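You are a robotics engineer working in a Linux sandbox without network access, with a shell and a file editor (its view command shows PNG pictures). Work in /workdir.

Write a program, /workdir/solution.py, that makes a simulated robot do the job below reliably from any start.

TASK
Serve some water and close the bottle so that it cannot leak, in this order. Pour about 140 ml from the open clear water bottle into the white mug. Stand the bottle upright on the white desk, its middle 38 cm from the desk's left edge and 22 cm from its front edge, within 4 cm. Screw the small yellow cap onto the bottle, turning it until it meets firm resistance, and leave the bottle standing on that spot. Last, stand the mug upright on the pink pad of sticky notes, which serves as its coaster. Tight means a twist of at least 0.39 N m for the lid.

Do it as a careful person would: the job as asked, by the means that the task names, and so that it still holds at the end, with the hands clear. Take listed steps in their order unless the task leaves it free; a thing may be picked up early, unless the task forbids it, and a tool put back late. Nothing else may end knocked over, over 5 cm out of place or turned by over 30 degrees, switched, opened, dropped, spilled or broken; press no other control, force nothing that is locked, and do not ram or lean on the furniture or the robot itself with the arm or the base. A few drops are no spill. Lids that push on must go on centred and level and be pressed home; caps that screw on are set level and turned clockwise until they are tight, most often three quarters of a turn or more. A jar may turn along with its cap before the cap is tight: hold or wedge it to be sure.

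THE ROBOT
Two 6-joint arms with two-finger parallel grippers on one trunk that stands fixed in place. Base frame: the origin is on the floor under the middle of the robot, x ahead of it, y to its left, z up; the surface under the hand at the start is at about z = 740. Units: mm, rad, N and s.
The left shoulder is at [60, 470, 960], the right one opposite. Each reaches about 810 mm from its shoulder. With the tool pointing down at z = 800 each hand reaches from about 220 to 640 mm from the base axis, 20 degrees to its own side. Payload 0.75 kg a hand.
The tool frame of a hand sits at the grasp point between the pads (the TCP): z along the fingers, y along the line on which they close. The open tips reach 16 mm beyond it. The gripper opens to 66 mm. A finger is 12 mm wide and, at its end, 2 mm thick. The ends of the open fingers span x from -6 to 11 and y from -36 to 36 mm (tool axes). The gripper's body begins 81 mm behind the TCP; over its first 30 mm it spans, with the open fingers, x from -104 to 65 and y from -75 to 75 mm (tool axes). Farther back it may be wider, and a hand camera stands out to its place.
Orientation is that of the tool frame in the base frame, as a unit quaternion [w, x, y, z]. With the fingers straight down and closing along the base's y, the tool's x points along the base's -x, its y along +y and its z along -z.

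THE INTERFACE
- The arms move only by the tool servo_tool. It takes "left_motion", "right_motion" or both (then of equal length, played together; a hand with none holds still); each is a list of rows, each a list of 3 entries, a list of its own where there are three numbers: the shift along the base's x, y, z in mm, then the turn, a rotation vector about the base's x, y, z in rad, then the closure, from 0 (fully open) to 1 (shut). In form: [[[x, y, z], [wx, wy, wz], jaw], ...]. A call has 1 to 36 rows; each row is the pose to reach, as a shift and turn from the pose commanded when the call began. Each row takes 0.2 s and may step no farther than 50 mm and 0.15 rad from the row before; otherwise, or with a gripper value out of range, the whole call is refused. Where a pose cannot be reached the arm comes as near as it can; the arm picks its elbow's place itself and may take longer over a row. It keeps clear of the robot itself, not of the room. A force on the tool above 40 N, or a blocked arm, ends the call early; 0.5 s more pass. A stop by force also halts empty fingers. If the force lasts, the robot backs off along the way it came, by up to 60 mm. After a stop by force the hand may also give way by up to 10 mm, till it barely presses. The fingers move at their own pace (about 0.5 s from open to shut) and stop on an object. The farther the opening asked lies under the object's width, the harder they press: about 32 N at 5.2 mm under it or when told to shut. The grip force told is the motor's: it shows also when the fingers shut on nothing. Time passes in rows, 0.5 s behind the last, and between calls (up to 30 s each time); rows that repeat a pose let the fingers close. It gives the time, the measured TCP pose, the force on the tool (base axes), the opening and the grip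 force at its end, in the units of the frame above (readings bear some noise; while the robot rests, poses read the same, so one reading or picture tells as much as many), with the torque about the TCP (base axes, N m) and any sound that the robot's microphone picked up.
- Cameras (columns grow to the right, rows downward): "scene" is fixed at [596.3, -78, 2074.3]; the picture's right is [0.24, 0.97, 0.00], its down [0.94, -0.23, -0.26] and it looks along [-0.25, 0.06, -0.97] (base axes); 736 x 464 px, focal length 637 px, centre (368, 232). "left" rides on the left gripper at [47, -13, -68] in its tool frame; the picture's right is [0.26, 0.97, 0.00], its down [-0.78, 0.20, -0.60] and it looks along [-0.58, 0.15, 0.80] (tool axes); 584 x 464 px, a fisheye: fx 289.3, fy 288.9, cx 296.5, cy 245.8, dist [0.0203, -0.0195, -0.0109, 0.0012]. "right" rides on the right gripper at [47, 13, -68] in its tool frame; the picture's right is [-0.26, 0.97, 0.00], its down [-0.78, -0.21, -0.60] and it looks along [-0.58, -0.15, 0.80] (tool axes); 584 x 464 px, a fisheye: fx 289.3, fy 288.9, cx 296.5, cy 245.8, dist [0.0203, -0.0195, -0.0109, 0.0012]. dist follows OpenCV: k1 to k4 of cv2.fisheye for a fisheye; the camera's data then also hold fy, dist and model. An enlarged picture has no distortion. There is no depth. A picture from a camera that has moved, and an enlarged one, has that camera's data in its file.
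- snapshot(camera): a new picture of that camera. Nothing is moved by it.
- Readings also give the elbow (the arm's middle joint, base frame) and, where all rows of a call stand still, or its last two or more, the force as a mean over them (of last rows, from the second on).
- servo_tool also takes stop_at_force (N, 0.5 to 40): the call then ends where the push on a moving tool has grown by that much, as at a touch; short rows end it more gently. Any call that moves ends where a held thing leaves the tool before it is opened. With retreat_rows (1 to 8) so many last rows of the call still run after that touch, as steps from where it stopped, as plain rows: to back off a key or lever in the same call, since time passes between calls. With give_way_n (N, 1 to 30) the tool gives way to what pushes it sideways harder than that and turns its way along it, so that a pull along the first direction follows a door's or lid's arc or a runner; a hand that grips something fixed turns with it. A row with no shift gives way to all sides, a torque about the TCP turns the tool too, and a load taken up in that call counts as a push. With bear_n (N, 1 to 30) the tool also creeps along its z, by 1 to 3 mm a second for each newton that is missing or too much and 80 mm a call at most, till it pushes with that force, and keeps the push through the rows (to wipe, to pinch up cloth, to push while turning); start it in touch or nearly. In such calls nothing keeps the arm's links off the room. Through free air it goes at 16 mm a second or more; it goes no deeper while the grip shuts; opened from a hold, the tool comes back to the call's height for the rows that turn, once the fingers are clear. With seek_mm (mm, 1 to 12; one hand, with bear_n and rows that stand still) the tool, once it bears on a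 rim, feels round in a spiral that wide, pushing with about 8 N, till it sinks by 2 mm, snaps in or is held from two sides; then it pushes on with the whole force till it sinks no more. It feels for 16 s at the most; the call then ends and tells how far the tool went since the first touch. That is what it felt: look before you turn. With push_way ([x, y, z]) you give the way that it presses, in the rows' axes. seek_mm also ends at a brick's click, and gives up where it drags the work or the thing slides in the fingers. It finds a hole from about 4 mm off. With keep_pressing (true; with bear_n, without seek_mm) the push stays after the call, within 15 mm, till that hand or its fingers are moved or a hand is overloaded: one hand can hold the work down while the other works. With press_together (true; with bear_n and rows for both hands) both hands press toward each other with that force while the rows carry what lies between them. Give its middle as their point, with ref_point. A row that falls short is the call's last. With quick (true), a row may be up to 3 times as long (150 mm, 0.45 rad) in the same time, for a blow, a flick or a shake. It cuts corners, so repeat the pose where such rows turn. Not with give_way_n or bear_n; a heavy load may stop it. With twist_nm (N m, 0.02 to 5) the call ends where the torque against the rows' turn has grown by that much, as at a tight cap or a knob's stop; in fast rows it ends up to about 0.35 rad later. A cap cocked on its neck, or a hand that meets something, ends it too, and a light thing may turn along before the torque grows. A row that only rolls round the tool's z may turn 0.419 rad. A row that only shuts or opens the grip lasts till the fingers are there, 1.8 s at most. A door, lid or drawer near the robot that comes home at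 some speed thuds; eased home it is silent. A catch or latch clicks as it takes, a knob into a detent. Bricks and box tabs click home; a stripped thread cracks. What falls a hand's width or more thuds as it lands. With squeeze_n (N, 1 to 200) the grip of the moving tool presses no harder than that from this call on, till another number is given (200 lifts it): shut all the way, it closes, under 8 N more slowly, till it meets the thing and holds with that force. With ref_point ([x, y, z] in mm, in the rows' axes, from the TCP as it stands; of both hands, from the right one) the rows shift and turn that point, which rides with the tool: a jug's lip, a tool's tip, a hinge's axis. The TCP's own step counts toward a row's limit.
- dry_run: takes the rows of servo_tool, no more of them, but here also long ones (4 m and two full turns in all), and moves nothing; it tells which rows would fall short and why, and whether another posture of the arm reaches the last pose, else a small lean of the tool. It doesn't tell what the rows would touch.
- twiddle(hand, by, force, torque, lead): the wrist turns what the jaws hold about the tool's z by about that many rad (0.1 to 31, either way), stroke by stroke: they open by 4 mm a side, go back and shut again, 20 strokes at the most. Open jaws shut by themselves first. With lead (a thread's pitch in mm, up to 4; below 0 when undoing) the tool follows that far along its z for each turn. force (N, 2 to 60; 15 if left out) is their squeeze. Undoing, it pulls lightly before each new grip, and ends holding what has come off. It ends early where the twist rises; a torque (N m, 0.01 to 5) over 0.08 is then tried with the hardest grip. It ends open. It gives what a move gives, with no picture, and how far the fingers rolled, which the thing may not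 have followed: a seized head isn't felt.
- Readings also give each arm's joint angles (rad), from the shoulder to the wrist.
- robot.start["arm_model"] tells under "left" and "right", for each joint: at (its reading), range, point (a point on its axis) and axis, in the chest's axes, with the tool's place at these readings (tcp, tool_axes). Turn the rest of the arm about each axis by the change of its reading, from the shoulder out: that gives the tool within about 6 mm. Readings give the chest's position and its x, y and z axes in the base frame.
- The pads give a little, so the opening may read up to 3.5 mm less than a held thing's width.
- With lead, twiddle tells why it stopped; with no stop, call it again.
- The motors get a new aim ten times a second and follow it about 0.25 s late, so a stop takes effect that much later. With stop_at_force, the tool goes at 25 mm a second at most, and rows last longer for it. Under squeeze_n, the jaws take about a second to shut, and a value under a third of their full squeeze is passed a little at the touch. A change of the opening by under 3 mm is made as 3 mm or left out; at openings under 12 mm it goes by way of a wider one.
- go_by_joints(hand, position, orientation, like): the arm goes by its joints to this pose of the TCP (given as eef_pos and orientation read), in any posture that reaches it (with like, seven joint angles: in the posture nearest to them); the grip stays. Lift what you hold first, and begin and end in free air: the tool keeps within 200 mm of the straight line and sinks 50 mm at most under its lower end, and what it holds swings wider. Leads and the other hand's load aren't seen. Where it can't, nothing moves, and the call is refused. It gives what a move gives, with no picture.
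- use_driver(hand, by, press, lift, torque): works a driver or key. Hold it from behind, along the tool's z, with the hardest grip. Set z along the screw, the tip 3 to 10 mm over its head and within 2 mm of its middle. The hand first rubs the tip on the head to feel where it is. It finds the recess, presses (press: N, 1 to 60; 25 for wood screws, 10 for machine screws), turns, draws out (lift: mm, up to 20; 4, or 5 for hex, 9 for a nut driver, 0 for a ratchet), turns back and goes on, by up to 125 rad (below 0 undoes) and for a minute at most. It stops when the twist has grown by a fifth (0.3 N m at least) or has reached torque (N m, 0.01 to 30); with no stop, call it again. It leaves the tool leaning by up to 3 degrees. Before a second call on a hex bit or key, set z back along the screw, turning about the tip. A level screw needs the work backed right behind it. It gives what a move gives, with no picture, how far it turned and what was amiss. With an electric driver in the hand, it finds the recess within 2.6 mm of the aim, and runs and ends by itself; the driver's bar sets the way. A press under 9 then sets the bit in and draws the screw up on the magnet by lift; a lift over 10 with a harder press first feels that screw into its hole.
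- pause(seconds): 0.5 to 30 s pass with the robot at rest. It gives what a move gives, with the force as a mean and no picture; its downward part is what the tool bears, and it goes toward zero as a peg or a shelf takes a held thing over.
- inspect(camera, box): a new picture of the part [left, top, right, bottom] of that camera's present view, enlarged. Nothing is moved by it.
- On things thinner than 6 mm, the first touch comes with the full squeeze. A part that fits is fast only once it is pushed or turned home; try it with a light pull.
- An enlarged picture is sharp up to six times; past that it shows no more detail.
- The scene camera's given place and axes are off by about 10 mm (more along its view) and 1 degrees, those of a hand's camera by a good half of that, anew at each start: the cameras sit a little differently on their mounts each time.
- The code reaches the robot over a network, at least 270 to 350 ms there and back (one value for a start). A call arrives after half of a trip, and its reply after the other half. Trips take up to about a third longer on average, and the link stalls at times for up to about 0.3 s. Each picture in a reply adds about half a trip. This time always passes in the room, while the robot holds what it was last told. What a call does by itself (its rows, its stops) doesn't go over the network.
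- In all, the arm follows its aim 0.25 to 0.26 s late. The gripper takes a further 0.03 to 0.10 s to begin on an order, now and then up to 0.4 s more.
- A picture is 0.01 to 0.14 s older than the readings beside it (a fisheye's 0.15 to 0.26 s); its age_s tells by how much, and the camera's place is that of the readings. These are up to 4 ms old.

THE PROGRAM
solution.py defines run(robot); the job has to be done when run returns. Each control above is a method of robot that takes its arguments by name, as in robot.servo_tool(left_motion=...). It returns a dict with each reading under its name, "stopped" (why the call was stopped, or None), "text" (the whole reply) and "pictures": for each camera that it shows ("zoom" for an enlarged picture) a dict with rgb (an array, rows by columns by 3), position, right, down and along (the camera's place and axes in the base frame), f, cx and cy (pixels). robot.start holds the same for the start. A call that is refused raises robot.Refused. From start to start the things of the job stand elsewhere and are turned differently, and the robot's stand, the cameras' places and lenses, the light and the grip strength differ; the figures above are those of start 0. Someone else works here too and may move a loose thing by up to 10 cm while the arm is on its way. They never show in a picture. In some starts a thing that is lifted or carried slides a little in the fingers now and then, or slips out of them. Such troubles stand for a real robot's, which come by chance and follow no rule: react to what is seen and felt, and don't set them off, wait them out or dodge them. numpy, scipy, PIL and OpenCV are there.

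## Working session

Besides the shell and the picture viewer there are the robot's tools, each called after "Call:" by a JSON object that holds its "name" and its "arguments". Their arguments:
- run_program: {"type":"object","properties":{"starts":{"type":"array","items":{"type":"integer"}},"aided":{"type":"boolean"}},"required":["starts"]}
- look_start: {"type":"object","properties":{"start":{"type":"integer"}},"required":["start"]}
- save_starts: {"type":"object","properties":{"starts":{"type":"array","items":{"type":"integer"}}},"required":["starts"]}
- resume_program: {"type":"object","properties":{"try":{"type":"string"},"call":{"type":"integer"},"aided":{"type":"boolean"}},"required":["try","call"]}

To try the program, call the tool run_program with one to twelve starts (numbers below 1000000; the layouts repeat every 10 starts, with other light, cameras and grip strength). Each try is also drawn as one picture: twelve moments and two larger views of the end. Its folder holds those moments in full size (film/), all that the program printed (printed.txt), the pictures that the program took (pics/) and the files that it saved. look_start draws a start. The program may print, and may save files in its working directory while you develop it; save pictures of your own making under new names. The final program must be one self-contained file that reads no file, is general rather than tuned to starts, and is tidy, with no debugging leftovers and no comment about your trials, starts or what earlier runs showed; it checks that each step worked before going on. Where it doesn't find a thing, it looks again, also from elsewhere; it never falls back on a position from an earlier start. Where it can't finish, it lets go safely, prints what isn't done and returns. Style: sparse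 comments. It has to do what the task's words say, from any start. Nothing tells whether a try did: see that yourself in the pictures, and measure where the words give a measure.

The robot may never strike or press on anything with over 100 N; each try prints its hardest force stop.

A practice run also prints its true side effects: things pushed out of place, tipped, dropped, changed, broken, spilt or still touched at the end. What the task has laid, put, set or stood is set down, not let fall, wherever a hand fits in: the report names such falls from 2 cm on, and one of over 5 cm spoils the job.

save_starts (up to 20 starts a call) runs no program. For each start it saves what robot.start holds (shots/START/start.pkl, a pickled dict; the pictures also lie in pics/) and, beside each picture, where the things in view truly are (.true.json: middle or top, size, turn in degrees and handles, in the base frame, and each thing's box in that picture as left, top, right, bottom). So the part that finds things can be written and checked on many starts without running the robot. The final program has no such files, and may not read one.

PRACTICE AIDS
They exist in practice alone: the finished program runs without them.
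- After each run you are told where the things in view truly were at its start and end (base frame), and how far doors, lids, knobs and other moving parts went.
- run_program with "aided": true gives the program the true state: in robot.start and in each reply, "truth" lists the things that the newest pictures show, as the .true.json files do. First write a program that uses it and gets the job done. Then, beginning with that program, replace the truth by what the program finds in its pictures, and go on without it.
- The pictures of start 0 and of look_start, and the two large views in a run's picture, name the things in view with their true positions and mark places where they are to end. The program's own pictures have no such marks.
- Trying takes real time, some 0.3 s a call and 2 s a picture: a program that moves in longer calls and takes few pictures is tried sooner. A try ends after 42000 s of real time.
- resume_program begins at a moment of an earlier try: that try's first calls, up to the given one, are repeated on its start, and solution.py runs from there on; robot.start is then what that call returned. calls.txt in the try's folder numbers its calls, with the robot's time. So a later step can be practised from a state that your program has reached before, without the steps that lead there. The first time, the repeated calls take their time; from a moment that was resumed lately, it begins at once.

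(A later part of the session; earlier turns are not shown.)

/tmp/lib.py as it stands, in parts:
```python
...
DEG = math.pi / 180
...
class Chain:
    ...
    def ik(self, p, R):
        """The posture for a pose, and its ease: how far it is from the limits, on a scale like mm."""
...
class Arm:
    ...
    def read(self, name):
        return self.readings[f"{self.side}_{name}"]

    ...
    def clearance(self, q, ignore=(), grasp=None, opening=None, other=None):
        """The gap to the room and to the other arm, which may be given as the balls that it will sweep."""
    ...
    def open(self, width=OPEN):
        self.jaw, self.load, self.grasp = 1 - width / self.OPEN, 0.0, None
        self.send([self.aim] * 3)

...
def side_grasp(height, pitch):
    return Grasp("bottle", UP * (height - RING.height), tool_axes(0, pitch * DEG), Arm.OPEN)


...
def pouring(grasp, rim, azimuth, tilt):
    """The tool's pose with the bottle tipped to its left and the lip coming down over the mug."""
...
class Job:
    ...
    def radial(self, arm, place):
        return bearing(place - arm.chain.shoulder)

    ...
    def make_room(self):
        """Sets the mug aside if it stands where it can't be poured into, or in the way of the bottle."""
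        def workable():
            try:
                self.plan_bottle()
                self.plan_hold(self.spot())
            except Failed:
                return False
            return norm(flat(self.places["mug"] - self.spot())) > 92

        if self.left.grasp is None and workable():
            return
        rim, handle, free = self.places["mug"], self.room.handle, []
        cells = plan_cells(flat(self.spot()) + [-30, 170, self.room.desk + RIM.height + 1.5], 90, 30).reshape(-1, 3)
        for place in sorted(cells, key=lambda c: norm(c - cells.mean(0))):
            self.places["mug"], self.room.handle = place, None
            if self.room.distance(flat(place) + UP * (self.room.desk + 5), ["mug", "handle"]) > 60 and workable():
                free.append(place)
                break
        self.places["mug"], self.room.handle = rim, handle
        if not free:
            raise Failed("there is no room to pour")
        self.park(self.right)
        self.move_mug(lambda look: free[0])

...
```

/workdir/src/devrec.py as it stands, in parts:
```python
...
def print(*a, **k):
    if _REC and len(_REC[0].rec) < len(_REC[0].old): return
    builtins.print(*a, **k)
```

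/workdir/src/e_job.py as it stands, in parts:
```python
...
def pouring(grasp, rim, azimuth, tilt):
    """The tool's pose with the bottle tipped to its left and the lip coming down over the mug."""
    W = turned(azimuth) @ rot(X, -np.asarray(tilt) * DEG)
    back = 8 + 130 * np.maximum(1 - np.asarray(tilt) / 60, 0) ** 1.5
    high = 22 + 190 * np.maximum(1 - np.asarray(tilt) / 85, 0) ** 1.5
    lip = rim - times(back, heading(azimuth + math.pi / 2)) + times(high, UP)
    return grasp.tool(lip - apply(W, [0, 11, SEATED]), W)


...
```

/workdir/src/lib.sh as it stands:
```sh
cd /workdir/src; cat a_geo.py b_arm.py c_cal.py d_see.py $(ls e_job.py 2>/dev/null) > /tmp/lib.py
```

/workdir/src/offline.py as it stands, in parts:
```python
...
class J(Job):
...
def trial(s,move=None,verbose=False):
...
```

```bash
cd /workdir/src; sed -i 's/self.room.distance(flat(place) + UP \* (self.room.desk + 5), \["mug", "handle"\]) > 60/self.room.distance(place[None] - UP * 85, ["mug", "handle"])[0] > 60/' e_job.py; sh lib.sh; cat > /tmp/m1.py <<'EOF'
import sys; sys.path.insert(0,'/workdir/src')
from offline import *
import lib
ob=lib.best
def best(options,what):
    options=list(options); m=max(o[0] for o in options)
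    try: c=ob(options,what)
    except Failed: print('   ',what,'FAIL',round(m)); raise
    o=[o for o in options if o[2] is c][0]
    extra=''
    if isinstance(c[0],Grasp): extra=f'pitch {np.degrees(np.arcsin(-c[0].R[2,2])):.0f} off {c[0].offset} az {np.degrees(c[1]):.0f}'
    elif np.ndim(c[0])==0: extra=f'az {np.degrees(c[0]):.0f}'
    print('   ',what,round(o[0]),'max',round(m),'pen',round(o[1],1),extra); return c
lib.best=best
for s in map(int,sys.argv[1:]): print(s,trial(s))
EOF
python3 /tmp/m1.py 2 3 4 5 6 7 8 9 | cut -c1-200
```

```text
    to handle the bottle 23 max 23 pen 3.6 pitch 27 off [  -0.    -0.  -100.4] az 2
    to hold the bottle 6 max 6 pen 8.5 pitch 15 off [ -0.   -0.  -76.4] az -19
    to look into the mug 35 max 35 pen 19.7 
    to handle the bottle 23 max 23 pen 3.6 pitch 27 off [  -0.    -0.  -100.4] az 2
    to pour 13 max 13 pen 4.7 az 29
    to look into the mug 23 max 31 pen 16.9 
    to stand the bottle 16 max 16 pen 2.9 az 28
    to take the cap 15 max 16 pen 0.1 pitch 90 off [-0.  -0.  12.3] az -21
    to hold the bottle 6 max 6 pen 8.5 pitch 15 off [ -0.   -0.  -76.4] az -19
    to take the mug 17 max 17 pen 8.2 pitch 60 off [  0.   37.4 -18.5] az -100
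2 serve: the left hand finds no clear way to [414. -39. 965.]
    to handle the bottle FAIL -2
    to handle the bottle FAIL -1
    to handle the bottle FAIL -2
    to handle the bottle FAIL -3
    to handle the bottle FAIL -1
    to handle the bottle FAIL -1
    to handle the bottle FAIL -3
    to handle the bottle FAIL -3
    to handle the bottle FAIL -1
    to handle the bottle FAIL -2
    to handle the bottle FAIL -1
    to handle the bottle FAIL -3
    to handle the bottle FAIL -4
    to handle the bottle FAIL -1
    to handle the bottle FAIL -1
    to handle the bottle FAIL -3
    to handle the bottle FAIL -3
    to handle the bottle FAIL -1
    to handle the bottle FAIL -1
    to handle the bottle FAIL -2
    to handle the bottle FAIL -2
    to handle the bottle FAIL -1
    to handle the bottle FAIL -2
    to handle the bottle FAIL -2
    to handle the bottle FAIL -4
    to handle the bottle FAIL -3
    to handle the bottle FAIL -4
    to handle the bottle FAIL 0
    to handle the bottle FAIL -3
    to handle the bottle FAIL -2
    to handle the bottle FAIL -1
    to handle the bottle FAIL -2
    to handle the bottle FAIL -2
    to handle the bottle FAIL -5
    to handle the bottle FAIL -1
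    to handle the bottle FAIL -1
3 pour: there is no room to pour
    to handle the bottle 14 max 14 pen 2.8 pitch 15 off [  -0.    -0.  -100.4] az 14
    to hold the bottle 13 max 15 pen 0.0 pitch 15 off [ -0.   -0.  -93.4] az -11
    to look into the mug 35 max 35 pen 17.4 
    to handle the bottle 14 max 14 pen 2.8 pitch 15 off [  -0.    -0.  -100.4] az 14
    to pour 4 max 4 pen 5.1 az 40
    to look into the mug 35 max 35 pen 17.5 
    to stand the bottle 14 max 14 pen 3.3 az 16
    to take the cap 13 max 15 pen 0.6 pitch 90 off [-0.  -0.  12.3] az -22
    to hold the bottle 13 max 15 pen 0.0 pitch 15 off [ -0.   -0.  -93.4] az -11
    to take the mug 28 max 28 pen 9.1 pitch 60 off [  0.  -37.4 -18.5] az -140
    to carry the mug 10 max 13 pen 3.1 az -150
4 ok robot 245s calls 101 cpu 2.7
    to handle the bottle 31 max 31 pen 0.3 pitch 20 off [  -0.    -0.  -100.4] az 12
    to hold the bottle 9 max 9 pen 8.5 pitch 15 off [ -0.   -0.  -76.4] az -7
    to look into the mug 35 max 35 pen 17.3 
    to handle the bottle 31 max 31 pen 0.3 pitch 20 off [  -0.    -0.  -100.4] az 12
    to pour 22 max 22 pen 4.6 az 32
    to look into the mug 33 max 35 pen 18.9 
    to stand the bottle 21 max 21 pen 3.1 az 22
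    to take the cap 12 max 16 pen 0.6 pitch 90 off [-0.  -0.  12.3] az -26
    to hold the bottle 9 max 9 pen 8.5 pitch 15 off [ -0.   -0.  -76.4] az -7
    to take the mug 29 max 29 pen 7.8 pitch 60 off [  0.  -37.4 -18.5] az -40
    to carry the mug 20 max 20 pen 4.3 az 40
5 ok robot 242s calls 100 cpu 2.5
    to handle the bottle FAIL -3
    to handle the bottle FAIL -1
    to handle the bottle FAIL -2
    to handle the bottle FAIL -3
    to handle the bottle FAIL -1
    to handle the bottle FAIL -1
    to handle the bottle FAIL -3
    to handle the bottle FAIL -1
    to handle the bottle FAIL -1
    to handle the bottle FAIL -2
    to handle the bottle FAIL -1
    to handle the bottle FAIL -3
    to handle the bottle FAIL -1
    to handle the bottle FAIL -1
    to handle the bottle FAIL -3
    to handle the bottle FAIL 0
    to handle the bottle FAIL -3
    to handle the bottle FAIL -1
    to handle the bottle FAIL -2
    to handle the bottle FAIL -2
    to handle the bottle FAIL -2
    to handle the bottle FAIL -1
    to handle the bottle FAIL -2
    to handle the bottle FAIL -4
    to handle the bottle FAIL -3
    to handle the bottle FAIL -4
    to handle the bottle FAIL -1
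    to handle the bottle FAIL 0
    to handle the bottle FAIL -2
    to handle the bottle FAIL -2
    to handle the bottle FAIL 0
    to handle the bottle FAIL -2
    to handle the bottle FAIL 0
    to handle the bottle FAIL -5
    to handle the bottle FAIL -1
    to handle the bottle FAIL -1
6 pour: there is no room to pour
    to handle the bottle FAIL -2
    to handle the bottle FAIL -2
    to handle the bottle FAIL -3
    to handle the bottle FAIL -1
    to handle the bottle FAIL -1
    to handle the bottle FAIL 0
    to handle the bottle FAIL 0
    to handle the bottle FAIL 0
    to handle the bottle FAIL 0
    to handle the bottle FAIL -2
    to handle the bottle FAIL -2
    to handle the bottle FAIL -3
    to handle the bottle FAIL -3
    to handle the bottle FAIL -2
    to handle the bottle FAIL 0
    to handle the bottle FAIL -1
    to handle the bottle FAIL -3
    to handle the bottle FAIL 0
    to handle the bottle FAIL -4
    to handle the bottle FAIL -1
    to handle the bottle FAIL 0
    to handle the bottle FAIL -1
    to handle the bottle FAIL -1
    to handle the bottle FAIL -4
    to handle the bottle FAIL 0
    to handle the bottle FAIL -1
    to handle the bottle FAIL 0
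    to handle the bottle FAIL -2
    to handle the bottle FAIL -3
    to handle the bottle FAIL -3
    to handle the bottle FAIL -2
    to handle the bottle FAIL 0
    to handle the bottle FAIL -2
    to handle the bottle FAIL -1
    to handle the bottle FAIL -3
    to handle the bottle FAIL 0
    to handle the bottle FAIL -4
    to handle the bottle FAIL -3
    to handle the bottle FAIL -2
    to handle the bottle FAIL -4
    to handle the bottle FAIL -3
    to handle the bottle FAIL 0
7 pour: there is no room to pour
    to handle the bottle FAIL 0
    to handle the bottle FAIL -1
    to handle the bottle FAIL -1
    to handle the bottle FAIL -1
    to handle the bottle FAIL 0
    to handle the bottle FAIL -2
    to handle the bottle FAIL 0
    to handle the bottle FAIL 0
    to handle the bottle FAIL 0
    to handle the bottle FAIL -1
    to handle the bottle FAIL -2
    to handle the bottle FAIL -1
    to handle the bottle FAIL 0
    to handle the bottle FAIL 0
    to handle the bottle FAIL 0
    to handle the bottle FAIL 0
    to handle the bottle FAIL 0
    to handle the bottle FAIL -1
    to handle the bottle FAIL -2
    to handle the bottle FAIL -1
    to handle the bottle FAIL -1
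    to handle the bottle FAIL 0
    to handle the bottle FAIL -4
    to handle the bottle FAIL -3
    to handle the bottle FAIL -1
    to handle the bottle FAIL -8
    to handle the bottle FAIL -4
    to handle the bottle FAIL -6
    to handle the bottle FAIL -1
    to handle the bottle FAIL -2
    to handle the bottle FAIL -3
    to handle the bottle FAIL -3
    to handle the bottle FAIL -6
    to handle the bottle FAIL -3
    to handle the bottle FAIL 0
    to handle the bottle FAIL -1
    to handle the bottle FAIL -1
    to handle the bottle FAIL -1
8 pour: there is no room to pour
    to handle the bottle FAIL -15
    to handle the bottle FAIL -1
    to handle the bottle FAIL 0
    to handle the bottle FAIL -1
    to handle the bottle FAIL -1
    to handle the bottle FAIL -2
    to handle the bottle FAIL -6
    to handle the bottle FAIL -2
    to handle the bottle FAIL -2
    to handle the bottle FAIL 0
    to handle the bottle FAIL -6
    to handle the bottle FAIL -1
    to handle the bottle FAIL -2
    to handle the bottle FAIL -1
    to handle the bottle FAIL -2
    to handle the bottle FAIL 0
    to handle the bottle FAIL -4
    to handle the bottle FAIL -1
    to handle the bottle FAIL -2
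    to handle the bottle FAIL -3
    to handle the bottle FAIL -10
    to handle the bottle FAIL -4
    to handle the bottle FAIL -4
    to handle the bottle FAIL -8
    to handle the bottle FAIL 0
    to handle the bottle FAIL -9
    to handle the bottle FAIL -7
    to handle the bottle FAIL -4
    to handle the bottle FAIL -13
    to handle the bottle FAIL -1
    to handle the bottle FAIL -3
9 pour: there is no room to pour
```

```bash
cd /workdir/src; cat > /tmp/m2.py <<'EOF'
import sys; sys.path.insert(0,'/workdir/src')
from offline import *
for s in (0,3,7,9):
  j=J(s); a=j.right
  for pitch in (20,):
    g=side_grasp(98,pitch)
    for d in range(-100,1,10):
        az=j.radial(a,j.places['mug'])+d*DEG
        p,R=pouring(g,j.places['mug'],az,np.r_[0:106:15])
        q,e=a.chain.ik(p,R)
        cl=a.clearance(q,ignore=['mug','other arm'],grasp=g,opening=58)
        print(s,pitch,d,e.round(),cl.round(), np.degrees(q[[0,-2],3:]).round().ravel())
EOF
python3 /tmp/m2.py | cut -c1-200
```

```text
0 20 -100 [ 23.   1. -31. -39. -51. -50. -51. -53.] [45. 17. 15. -3.  7.  6.  7.  7.] [-59. 112. 120. -81. 137.  12.]
0 20 -90 [ 45.  23.   1. -28. -40. -42. -41. -39.] [57. 23. 12. -4. -2.  7.  7.  8.] [-62.  99. 122. -83. 127.  11.]
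0 20 -80 [ 59.  38.  19.   2. -10. -12. -11. -11.] [83. 43. 12. -8. -5. 10. 14. 13.] [-68.  87. 124. -77. 115.  28.]
0 20 -70 [69. 49. 31. 16.  7.  5.  6.  7.] [84. 56. 16. -5. -0. 16.  7.  5.] [-76.  75. 125. -80. 104.  36.]
0 20 -60 [77. 57. 40. 27. 18. 16. 17. 18.] [83. 62. 24.  3.  9. 14.  4.  1.] [-86.  64. 127. -86.  94.  42.]
0 20 -50 [82. 63. 47. 34. 26. 24. 25. 27.] [75. 69. 33. 14. 20. 13.  3. -0.] [-97.  52. 130. -95.  85.  47.]
0 20 -40 [61. 67. 52. 40. 32. 29. 30. 33.] [74. 57. 42. 25. 31. 14.  3. -0.] [-112.   42.  135. -106.   77.   52.]
0 20 -30 [41. 58. 54. 43. 35. 33. 34. 37.] [74. 54. 44. 37. 28. 17.  6.  2.] [-131.   31.  144. -118.   70.   58.]
0 20 -20 [20. 42. 54. 44. 37. 34. 36. 39.] [81. 62. 54. 46. 36. 22. 12.  8.] [-157.   23.  162. -132.   64.   65.]
0 20 -10 [ 8.  5. 31. 43. 37. 34. 35. 39.] [77. 59. 44. 44. 36. 29. 19. 15.] [ 165.   19. -168. -148.   59.   72.]
0 20 0 [ 21. -13. -13.   4.  15.  16.  16.  15.] [60. 54. 42. 34. 29. 23. 26. 23.] [ 127.   22. -135. -164.   54.   80.]
3 20 -100 [ 30.  23.   7. -13. -32. -34. -34. -39.] [ 47.  12.  -2. -14. -34. -37. -36. -31.] [-55. 108. 129. -76. 137.  19.]
3 20 -90 [52. 41. 23.  8. -3. -5. -4. -7.] [ 48.  18.   8.  -2. -19. -29. -24. -13.] [-60.  97. 130. -68. 124.  36.]
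3 20 -80 [73. 53. 35. 21. 12. 10. 11. 12.] [ 46.  29.  10.  -2. -19. -29. -24. -12.] [-67.  86. 130. -71. 113.  42.]
3 20 -70 [82. 62. 45. 31. 23. 20. 21. 23.] [ 47.  38.   6.  -5. -19. -29. -24. -12.] [-76.  75. 131. -77. 103.  46.]
3 20 -60 [78. 70. 53. 40. 31. 29. 30. 32.] [ 52.  43.   6.  -4. -19. -29. -24. -12.] [-87.  65. 133. -85.  94.  51.]
3 20 -50 [72. 75. 59. 46. 38. 35. 36. 39.] [ 59.  41.   8.  -8. -18. -27. -23. -12.] [-101.   54.  136.  -95.   87.   55.]
3 20 -40 [60. 78. 63. 50. 42. 39. 41. 44.] [ 63.  42.   9.  -8. -17. -16. -13.  -5.] [-117.   44.  142. -106.   80.   60.]
3 20 -30 [41. 66. 65. 53. 45. 42. 44. 47.] [69. 46. 13. -5. -6.  4.  5. 10.] [-137.   35.  152. -120.   75.   65.]
3 20 -20 [ 7. 44. 61. 54. 47. 44. 45. 49.] [89. 52. 12. -8. -5.  9. 15. 14.] [-164.   28.  168. -135.   70.   71.]
3 20 -10 [ 7. -4. 21. 37. 44. 43. 44. 42.] [100.  55.  15.  -7.  -2.  16.   9.   7.] [ 165.   25. -168. -150.   66.   77.]
3 20 0 [ 32. -13. -10.  -2.   9.  11.  12.  11.] [108.  60.  22.   1.   7.  14.   4.   2.] [ 133.   27. -144. -166.   61.   83.]
7 20 -100 [ 19. -20. -32. -53. -65. -65. -65. -68.] [ 24.  -3. -14. -21. -25. -23. -24. -22.] [-61. 113. 116. -81. 137.  12.]
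7 20 -90 [ 39.  16. -10. -36. -40. -41. -41. -38.] [ 44.   8. -15. -25. -26. -26. -25. -24.] [-63.  99. 120. -84. 127.  11.]
7 20 -80 [ 54.  32.  12.  -7. -22. -24. -23. -24.] [ 47.  16.   1. -25. -31. -31. -30. -28.] [-68.  87. 121. -81. 116.  20.]
7 20 -70 [65. 44. 26. 11.  0. -2. -1.  0.] [ 46.  32.   8. -11. -22. -29. -24. -21.] [-76.  75. 123. -81. 104.  32.]
7 20 -60 [73. 53. 36. 22. 13. 11. 12. 13.] [ 48.  39.   5.  -6. -19. -29. -24. -12.] [-85.  64. 125. -87.  94.  38.]
7 20 -50 [78. 59. 43. 30. 22. 19. 20. 22.] [ 54.  42.   7.  -6. -19. -29. -24. -12.] [-96.  52. 127. -95.  85.  44.]
7 20 -40 [60. 63. 48. 36. 28. 25. 26. 29.] [ 61.  41.   8.  -8. -19. -27. -23. -12.] [-110.   41.  132. -106.   76.   50.]
7 20 -30 [39. 56. 50. 39. 32. 29. 30. 33.] [ 71.  43.  10.  -8. -14. -10.  -8.  -2.] [-128.   30.  141. -118.   69.   56.]
7 20 -20 [21. 39. 50. 40. 34. 31. 32. 35.] [81. 47. 12. -5. -4.  6. 17. 20.] [-154.   22.  159. -132.   63.   63.]
7 20 -10 [ 9.  8. 35. 39. 33. 30. 32. 35.] [93. 53. 12. -8. -5. 11. 13. 12.] [ 165.   17. -168. -147.   57.   70.]
7 20 0 [ 18. -10. -15.   6.  17.  18.  18.  16.] [102.  57.  17.  -5.   0.  16.   7.   5.] [ 123.   20. -131. -163.   51.   79.]
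9 20 -100 [-103. -132. -158. -180. -192. -191. -192. -195.] [ 27.  -4. -27. -39. -38. -39. -39. -37.] [-69. 117.  97. -83. 134.   9.]
9 20 -90 [ -63.  -94. -122. -145. -158. -158. -158. -161.] [ 29.  -4. -28. -41. -40. -40. -40. -39.] [-70. 107.  93. -85. 124.   9.]
9 20 -80 [ -26.  -58.  -88. -111. -125. -124. -125. -128.] [ 31.  -3. -28. -37. -37. -38. -37. -37.] [-70.  96.  88. -87. 114.   8.]
9 20 -70 [  6. -26. -55. -79. -92. -92. -92. -95.] [ 54.   2. -21. -36. -37. -37. -37. -37.] [-71.  80.  95. -88. 103.   8.]
9 20 -60 [ 24.  -7. -31. -50. -63. -62. -63. -65.] [ 68.  24. -17. -30. -32. -32. -32. -32.] [-75.  65. 100. -90.  92.   8.]
9 20 -50 [ 33.  10. -22. -36. -39. -41. -40. -39.] [ 84.  45.   0. -35. -37. -37. -37. -37.] [-80.  51. 101. -91.  80.   9.]
9 20 -40 [ 36.  17.  -3. -33. -40. -42. -41. -39.] [100.  63.  34. -22. -34. -34. -34. -33.] [-85.  38. 101. -94.  68.   9.]
9 20 -30 [ 27.  18.   2. -14. -27. -30. -29. -28.] [ 91.  82.  51.  16. -13. -20. -18. -14.] [ -88.   25.   98. -101.   56.   19.]
9 20 -20 [  1.  15.   3. -10. -19. -22. -21. -18.] [69. 64. 61. 33.  9.  1.  4. 11.] [ -79.   12.   83. -111.   45.   29.]
9 20 -10 [ -5.  -7.  -3. -12. -20. -23. -22. -18.] [50. 43. 40. 29.  8. -0.  4. 12.] [   8.    9.   -8. -122.   33.   37.]
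9 20 0 [-16. -24. -20. -25. -32. -42. -36. -28.] [ 40.  19.  20.   4. -13. -32. -21.  -7.] [  30.   27.  -32. -128.   19.   39.]
```

```bash
cd /workdir/src; python3 - <<'EOF'
s=open('e_job.py').read()
s=s.replace("high = 22 + 190 * np.maximum(1 - np.asarray(tilt) / 85, 0) ** 1.5","high = 28 + 215 * np.maximum(1 - np.asarray(tilt) / 90, 0) ** 1.2")
open('e_job.py','w').write(s)
EOF
sh lib.sh; python3 /tmp/m2.py | cut -c1-120 | awk '$3>=-70 && $3<=-10';  python3 /tmp/m1.py 2 3 6 7 8 9 | cut -c1-200 | uniq -w 25
```

```text
0 20 -70 [76. 57. 40. 26. 16. 11.  7.  9.] [90. 82. 46. 18.  2. 18. 13. 11.] [-75.  76. 121. -80. 104.  35.]
0 20 -60 [84. 66. 50. 37. 27. 22. 18. 20.] [94. 86. 50. 24. 10. 28. 10.  7.] [-83.  64. 122. -87.  94.  41.]
0 20 -50 [82. 73. 57. 45. 35. 30. 26. 29.] [101.  81.  57.  30.  21.  37.   9.   6.] [-94.  52. 124. -95.  85.  46.]
0 20 -40 [58. 73. 62. 50. 41. 36. 32. 35.] [93. 72. 59. 39. 32. 37.  9.  6.] [-106.   40.  128. -106.   77.   52.]
0 20 -30 [35. 53. 65. 54. 45. 40. 36. 39.] [93. 71. 57. 48. 41. 37. 12.  8.] [-124.   28.  136. -118.   70.   58.]
0 20 -20 [16. 34. 51. 55. 47. 41. 37. 41.] [101.  78.  65.  56.  51.  43.  17.  13.] [-152.   19.  156. -132.   64.   64
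0 20 -10 [ 8.  9. 37. 51. 47. 41. 37. 41.] [88. 75. 69. 63. 58. 47. 24. 20.] [ 161.   15. -164. -147.   58.   71.]
3 20 -70 [90. 71. 55. 42. 32. 27. 23. 25.] [ 65.  48.  41.  16.   5.  -5. -18.  -6.] [-75.  76. 126. -77. 103.  46.]
3 20 -60 [90. 80. 64. 50. 41. 36. 32. 34.] [ 68.  52.  40.  17.   6.  -5. -18.  -6.] [-85.  65. 127. -85.  94.  50.]
3 20 -50 [84. 86. 70. 57. 48. 42. 38. 41.] [ 74.  59.  38.  15.   6.  -5. -17.  -6.] [-97.  53. 129. -95.  87.  55.]
3 20 -40 [61. 77. 75. 62. 53. 47. 43. 46.] [82. 68. 39. 15.  6.  0. -9. -0.] [-111.   42.  134. -106.   80.   60.]
3 20 -30 [40. 58. 75. 65. 56. 50. 46. 49.] [91. 71. 42. 15. -0.  6.  8. 13.] [-131.   31.  144. -120.   74.   65.]
3 20 -20 [15. 42. 60. 66. 58. 51. 47. 51.] [101.  81.  43.  14.  -3.   9.  20.  19.] [-160.   23.  164. -135.   69.   70
3 20 -10 [15. -2. 26. 41. 47. 46. 44. 42.] [111.  88.  45.  17.   0.  16.  14.  12.] [ 161.   20. -164. -150.   65.   76
7 20 -70 [71. 52. 35. 20.  9.  5.  1.  2.] [ 64.  46.  37.  11.  -9. -16. -19. -19.] [-75.  76. 119. -82. 104.  31.]
7 20 -60 [80. 62. 45. 32. 22. 17. 13. 15.] [ 66.  49.  42.  16.   5.  -5. -18.  -7.] [-83.  64. 120. -87.  94.  38.]
7 20 -50 [81. 68. 53. 40. 31. 26. 22. 24.] [ 70.  54.  39.  17.   7.  -5. -18.  -6.] [-93.  52. 121. -95.  85.  44.]
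7 20 -40 [57. 72. 58. 46. 37. 32. 28. 31.] [ 77.  62.  38.  15.   6.  -5. -17.  -6.] [-105.   39.  125. -105.   76.   49
7 20 -30 [33. 51. 61. 50. 41. 36. 32. 35.] [85. 71. 39. 16.  5.  3. -4.  3.] [-121.   28.  133. -118.   69.   55.]
7 20 -20 [13. 31. 49. 51. 43. 38. 34. 37.] [94. 79. 43. 15. -2.  6. 19. 23.] [-148.   18.  153. -131.   62.   62.]
7 20 -10 [ 4. 14. 33. 50. 43. 37. 34. 37.] [104.  84.  44.  14.  -3.  11.  18.  16.] [ 161.   13. -163. -146.   56.   70
9 20 -70 [  3. -27. -54. -76. -89. -89. -92. -95.] [ 77.  29.   3. -16. -28. -37. -37. -37.] [-70.  81.  91. -88. 103.  
9 20 -60 [ 29.  -1. -26. -47. -59. -59. -62. -65.] [ 93.  49.   9. -10. -25. -31. -32. -32.] [-73.  66.  95. -90.  92.  
9 20 -50 [ 38.  16. -12. -29. -34. -37. -39. -38.] [106.  70.  31. -10. -26. -37. -37. -37.] [-77.  52.  96. -91.  80.  
9 20 -40 [ 41.  24.   5. -17. -34. -38. -40. -38.] [120.  85.  54.  14. -22. -32. -34. -31.] [-81.  38.  94. -93.  68.  
9 20 -30 [ 28.  25.  11.  -3. -16. -21. -26. -26.] [102.  91.  72.  42.  14.   3. -11.  -8.] [ -80.   25.   89. -101.   
9 20 -20 [  4.  18.  11.   0.  -9. -14. -19. -16.] [81. 68. 62. 55. 34. 21. 10. 16.] [ -62.   13.   66. -111.   45.   28
9 20 -10 [  3.  -2.   6.  -2. -10. -15. -19. -16.] [64. 48. 41. 36. 29. 20.  9. 17.] [   5.   13.   -6. -122.   33.   37
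    to handle the bottle 26 max 26 pen 3.6 pitch 27 off [  -0.    -0.  -100.4] az 2
    to hold the bottle 6 max 6 pen 8.5 pitch 15 off [ -0.   -0.  -76.4] az -19
    to look into the mug 35 max 35 pen 19.7 
    to handle the bottle 26 max 26 pen 3.6 pitch 27 off [  -0.    -0.  -100.4] az 2
    to pour 16 max 16 pen 4.2 az 24
    to look into the mug 21 max 26 pen 21.3 
    to stand the bottle 16 max 16 pen 3.0 az 28
    to take the cap 15 max 16 pen 0.1 pitch 90 off [-0.  -0.  12.3] az -21
    to hold the bottle 6 max 6 pen 8.5 pitch 15 off [ -0.   -0.  -76.4] az -19
    to take the mug 17 max 17 pen 8.2 pitch 60 off [  0.   37.4 -18.5] az -100
2 serve: the left hand finds no clear way to [414. -39. 965.]
    to handle the bottle FAIL 3
3 pour: there is no room to pour
    to handle the bottle FAIL -5
6 pour: there is no room to pour
    to handle the bottle 14 max 14 pen 2.6 pitch 15 off [  -0.    -0.  -100.4] az 12
    to hold the bottle 20 max 25 pen 2.3 pitch 8 off [ -0.   -0.  -93.4] az -92
    to look into the mug 35 max 35 pen 39.3 
    to handle the bottle 14 max 14 pen 2.6 pitch 15 off [  -0.    -0.  -100.4] az 12
    to pour 4 max 4 pen 4.7 az 40
    to look into the mug 10 max 28 pen 15.4 
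    to stand the bottle 27 max 27 pen 4.0 az -23
    to take the cap 19 max 19 pen 4.6 pitch 90 off [-0.  -0.  12.3] az 74
    to hold the bottle 20 max 25 pen 2.3 pitch 8 off [ -0.   -0.  -93.4] az -92
    to take the mug 14 max 23 pen 0.0 pitch 90 off [  0.  -37.4 -18.5] az -50
    to carry the mug 14 max 14 pen 4.1 az 20
7 ok robot 244s calls 100 cpu 2.1
    to handle the bottle FAIL -2
8 pour: there is no room to pour
    to handle the bottle FAIL -10
9 pour: there is no room to pour
```

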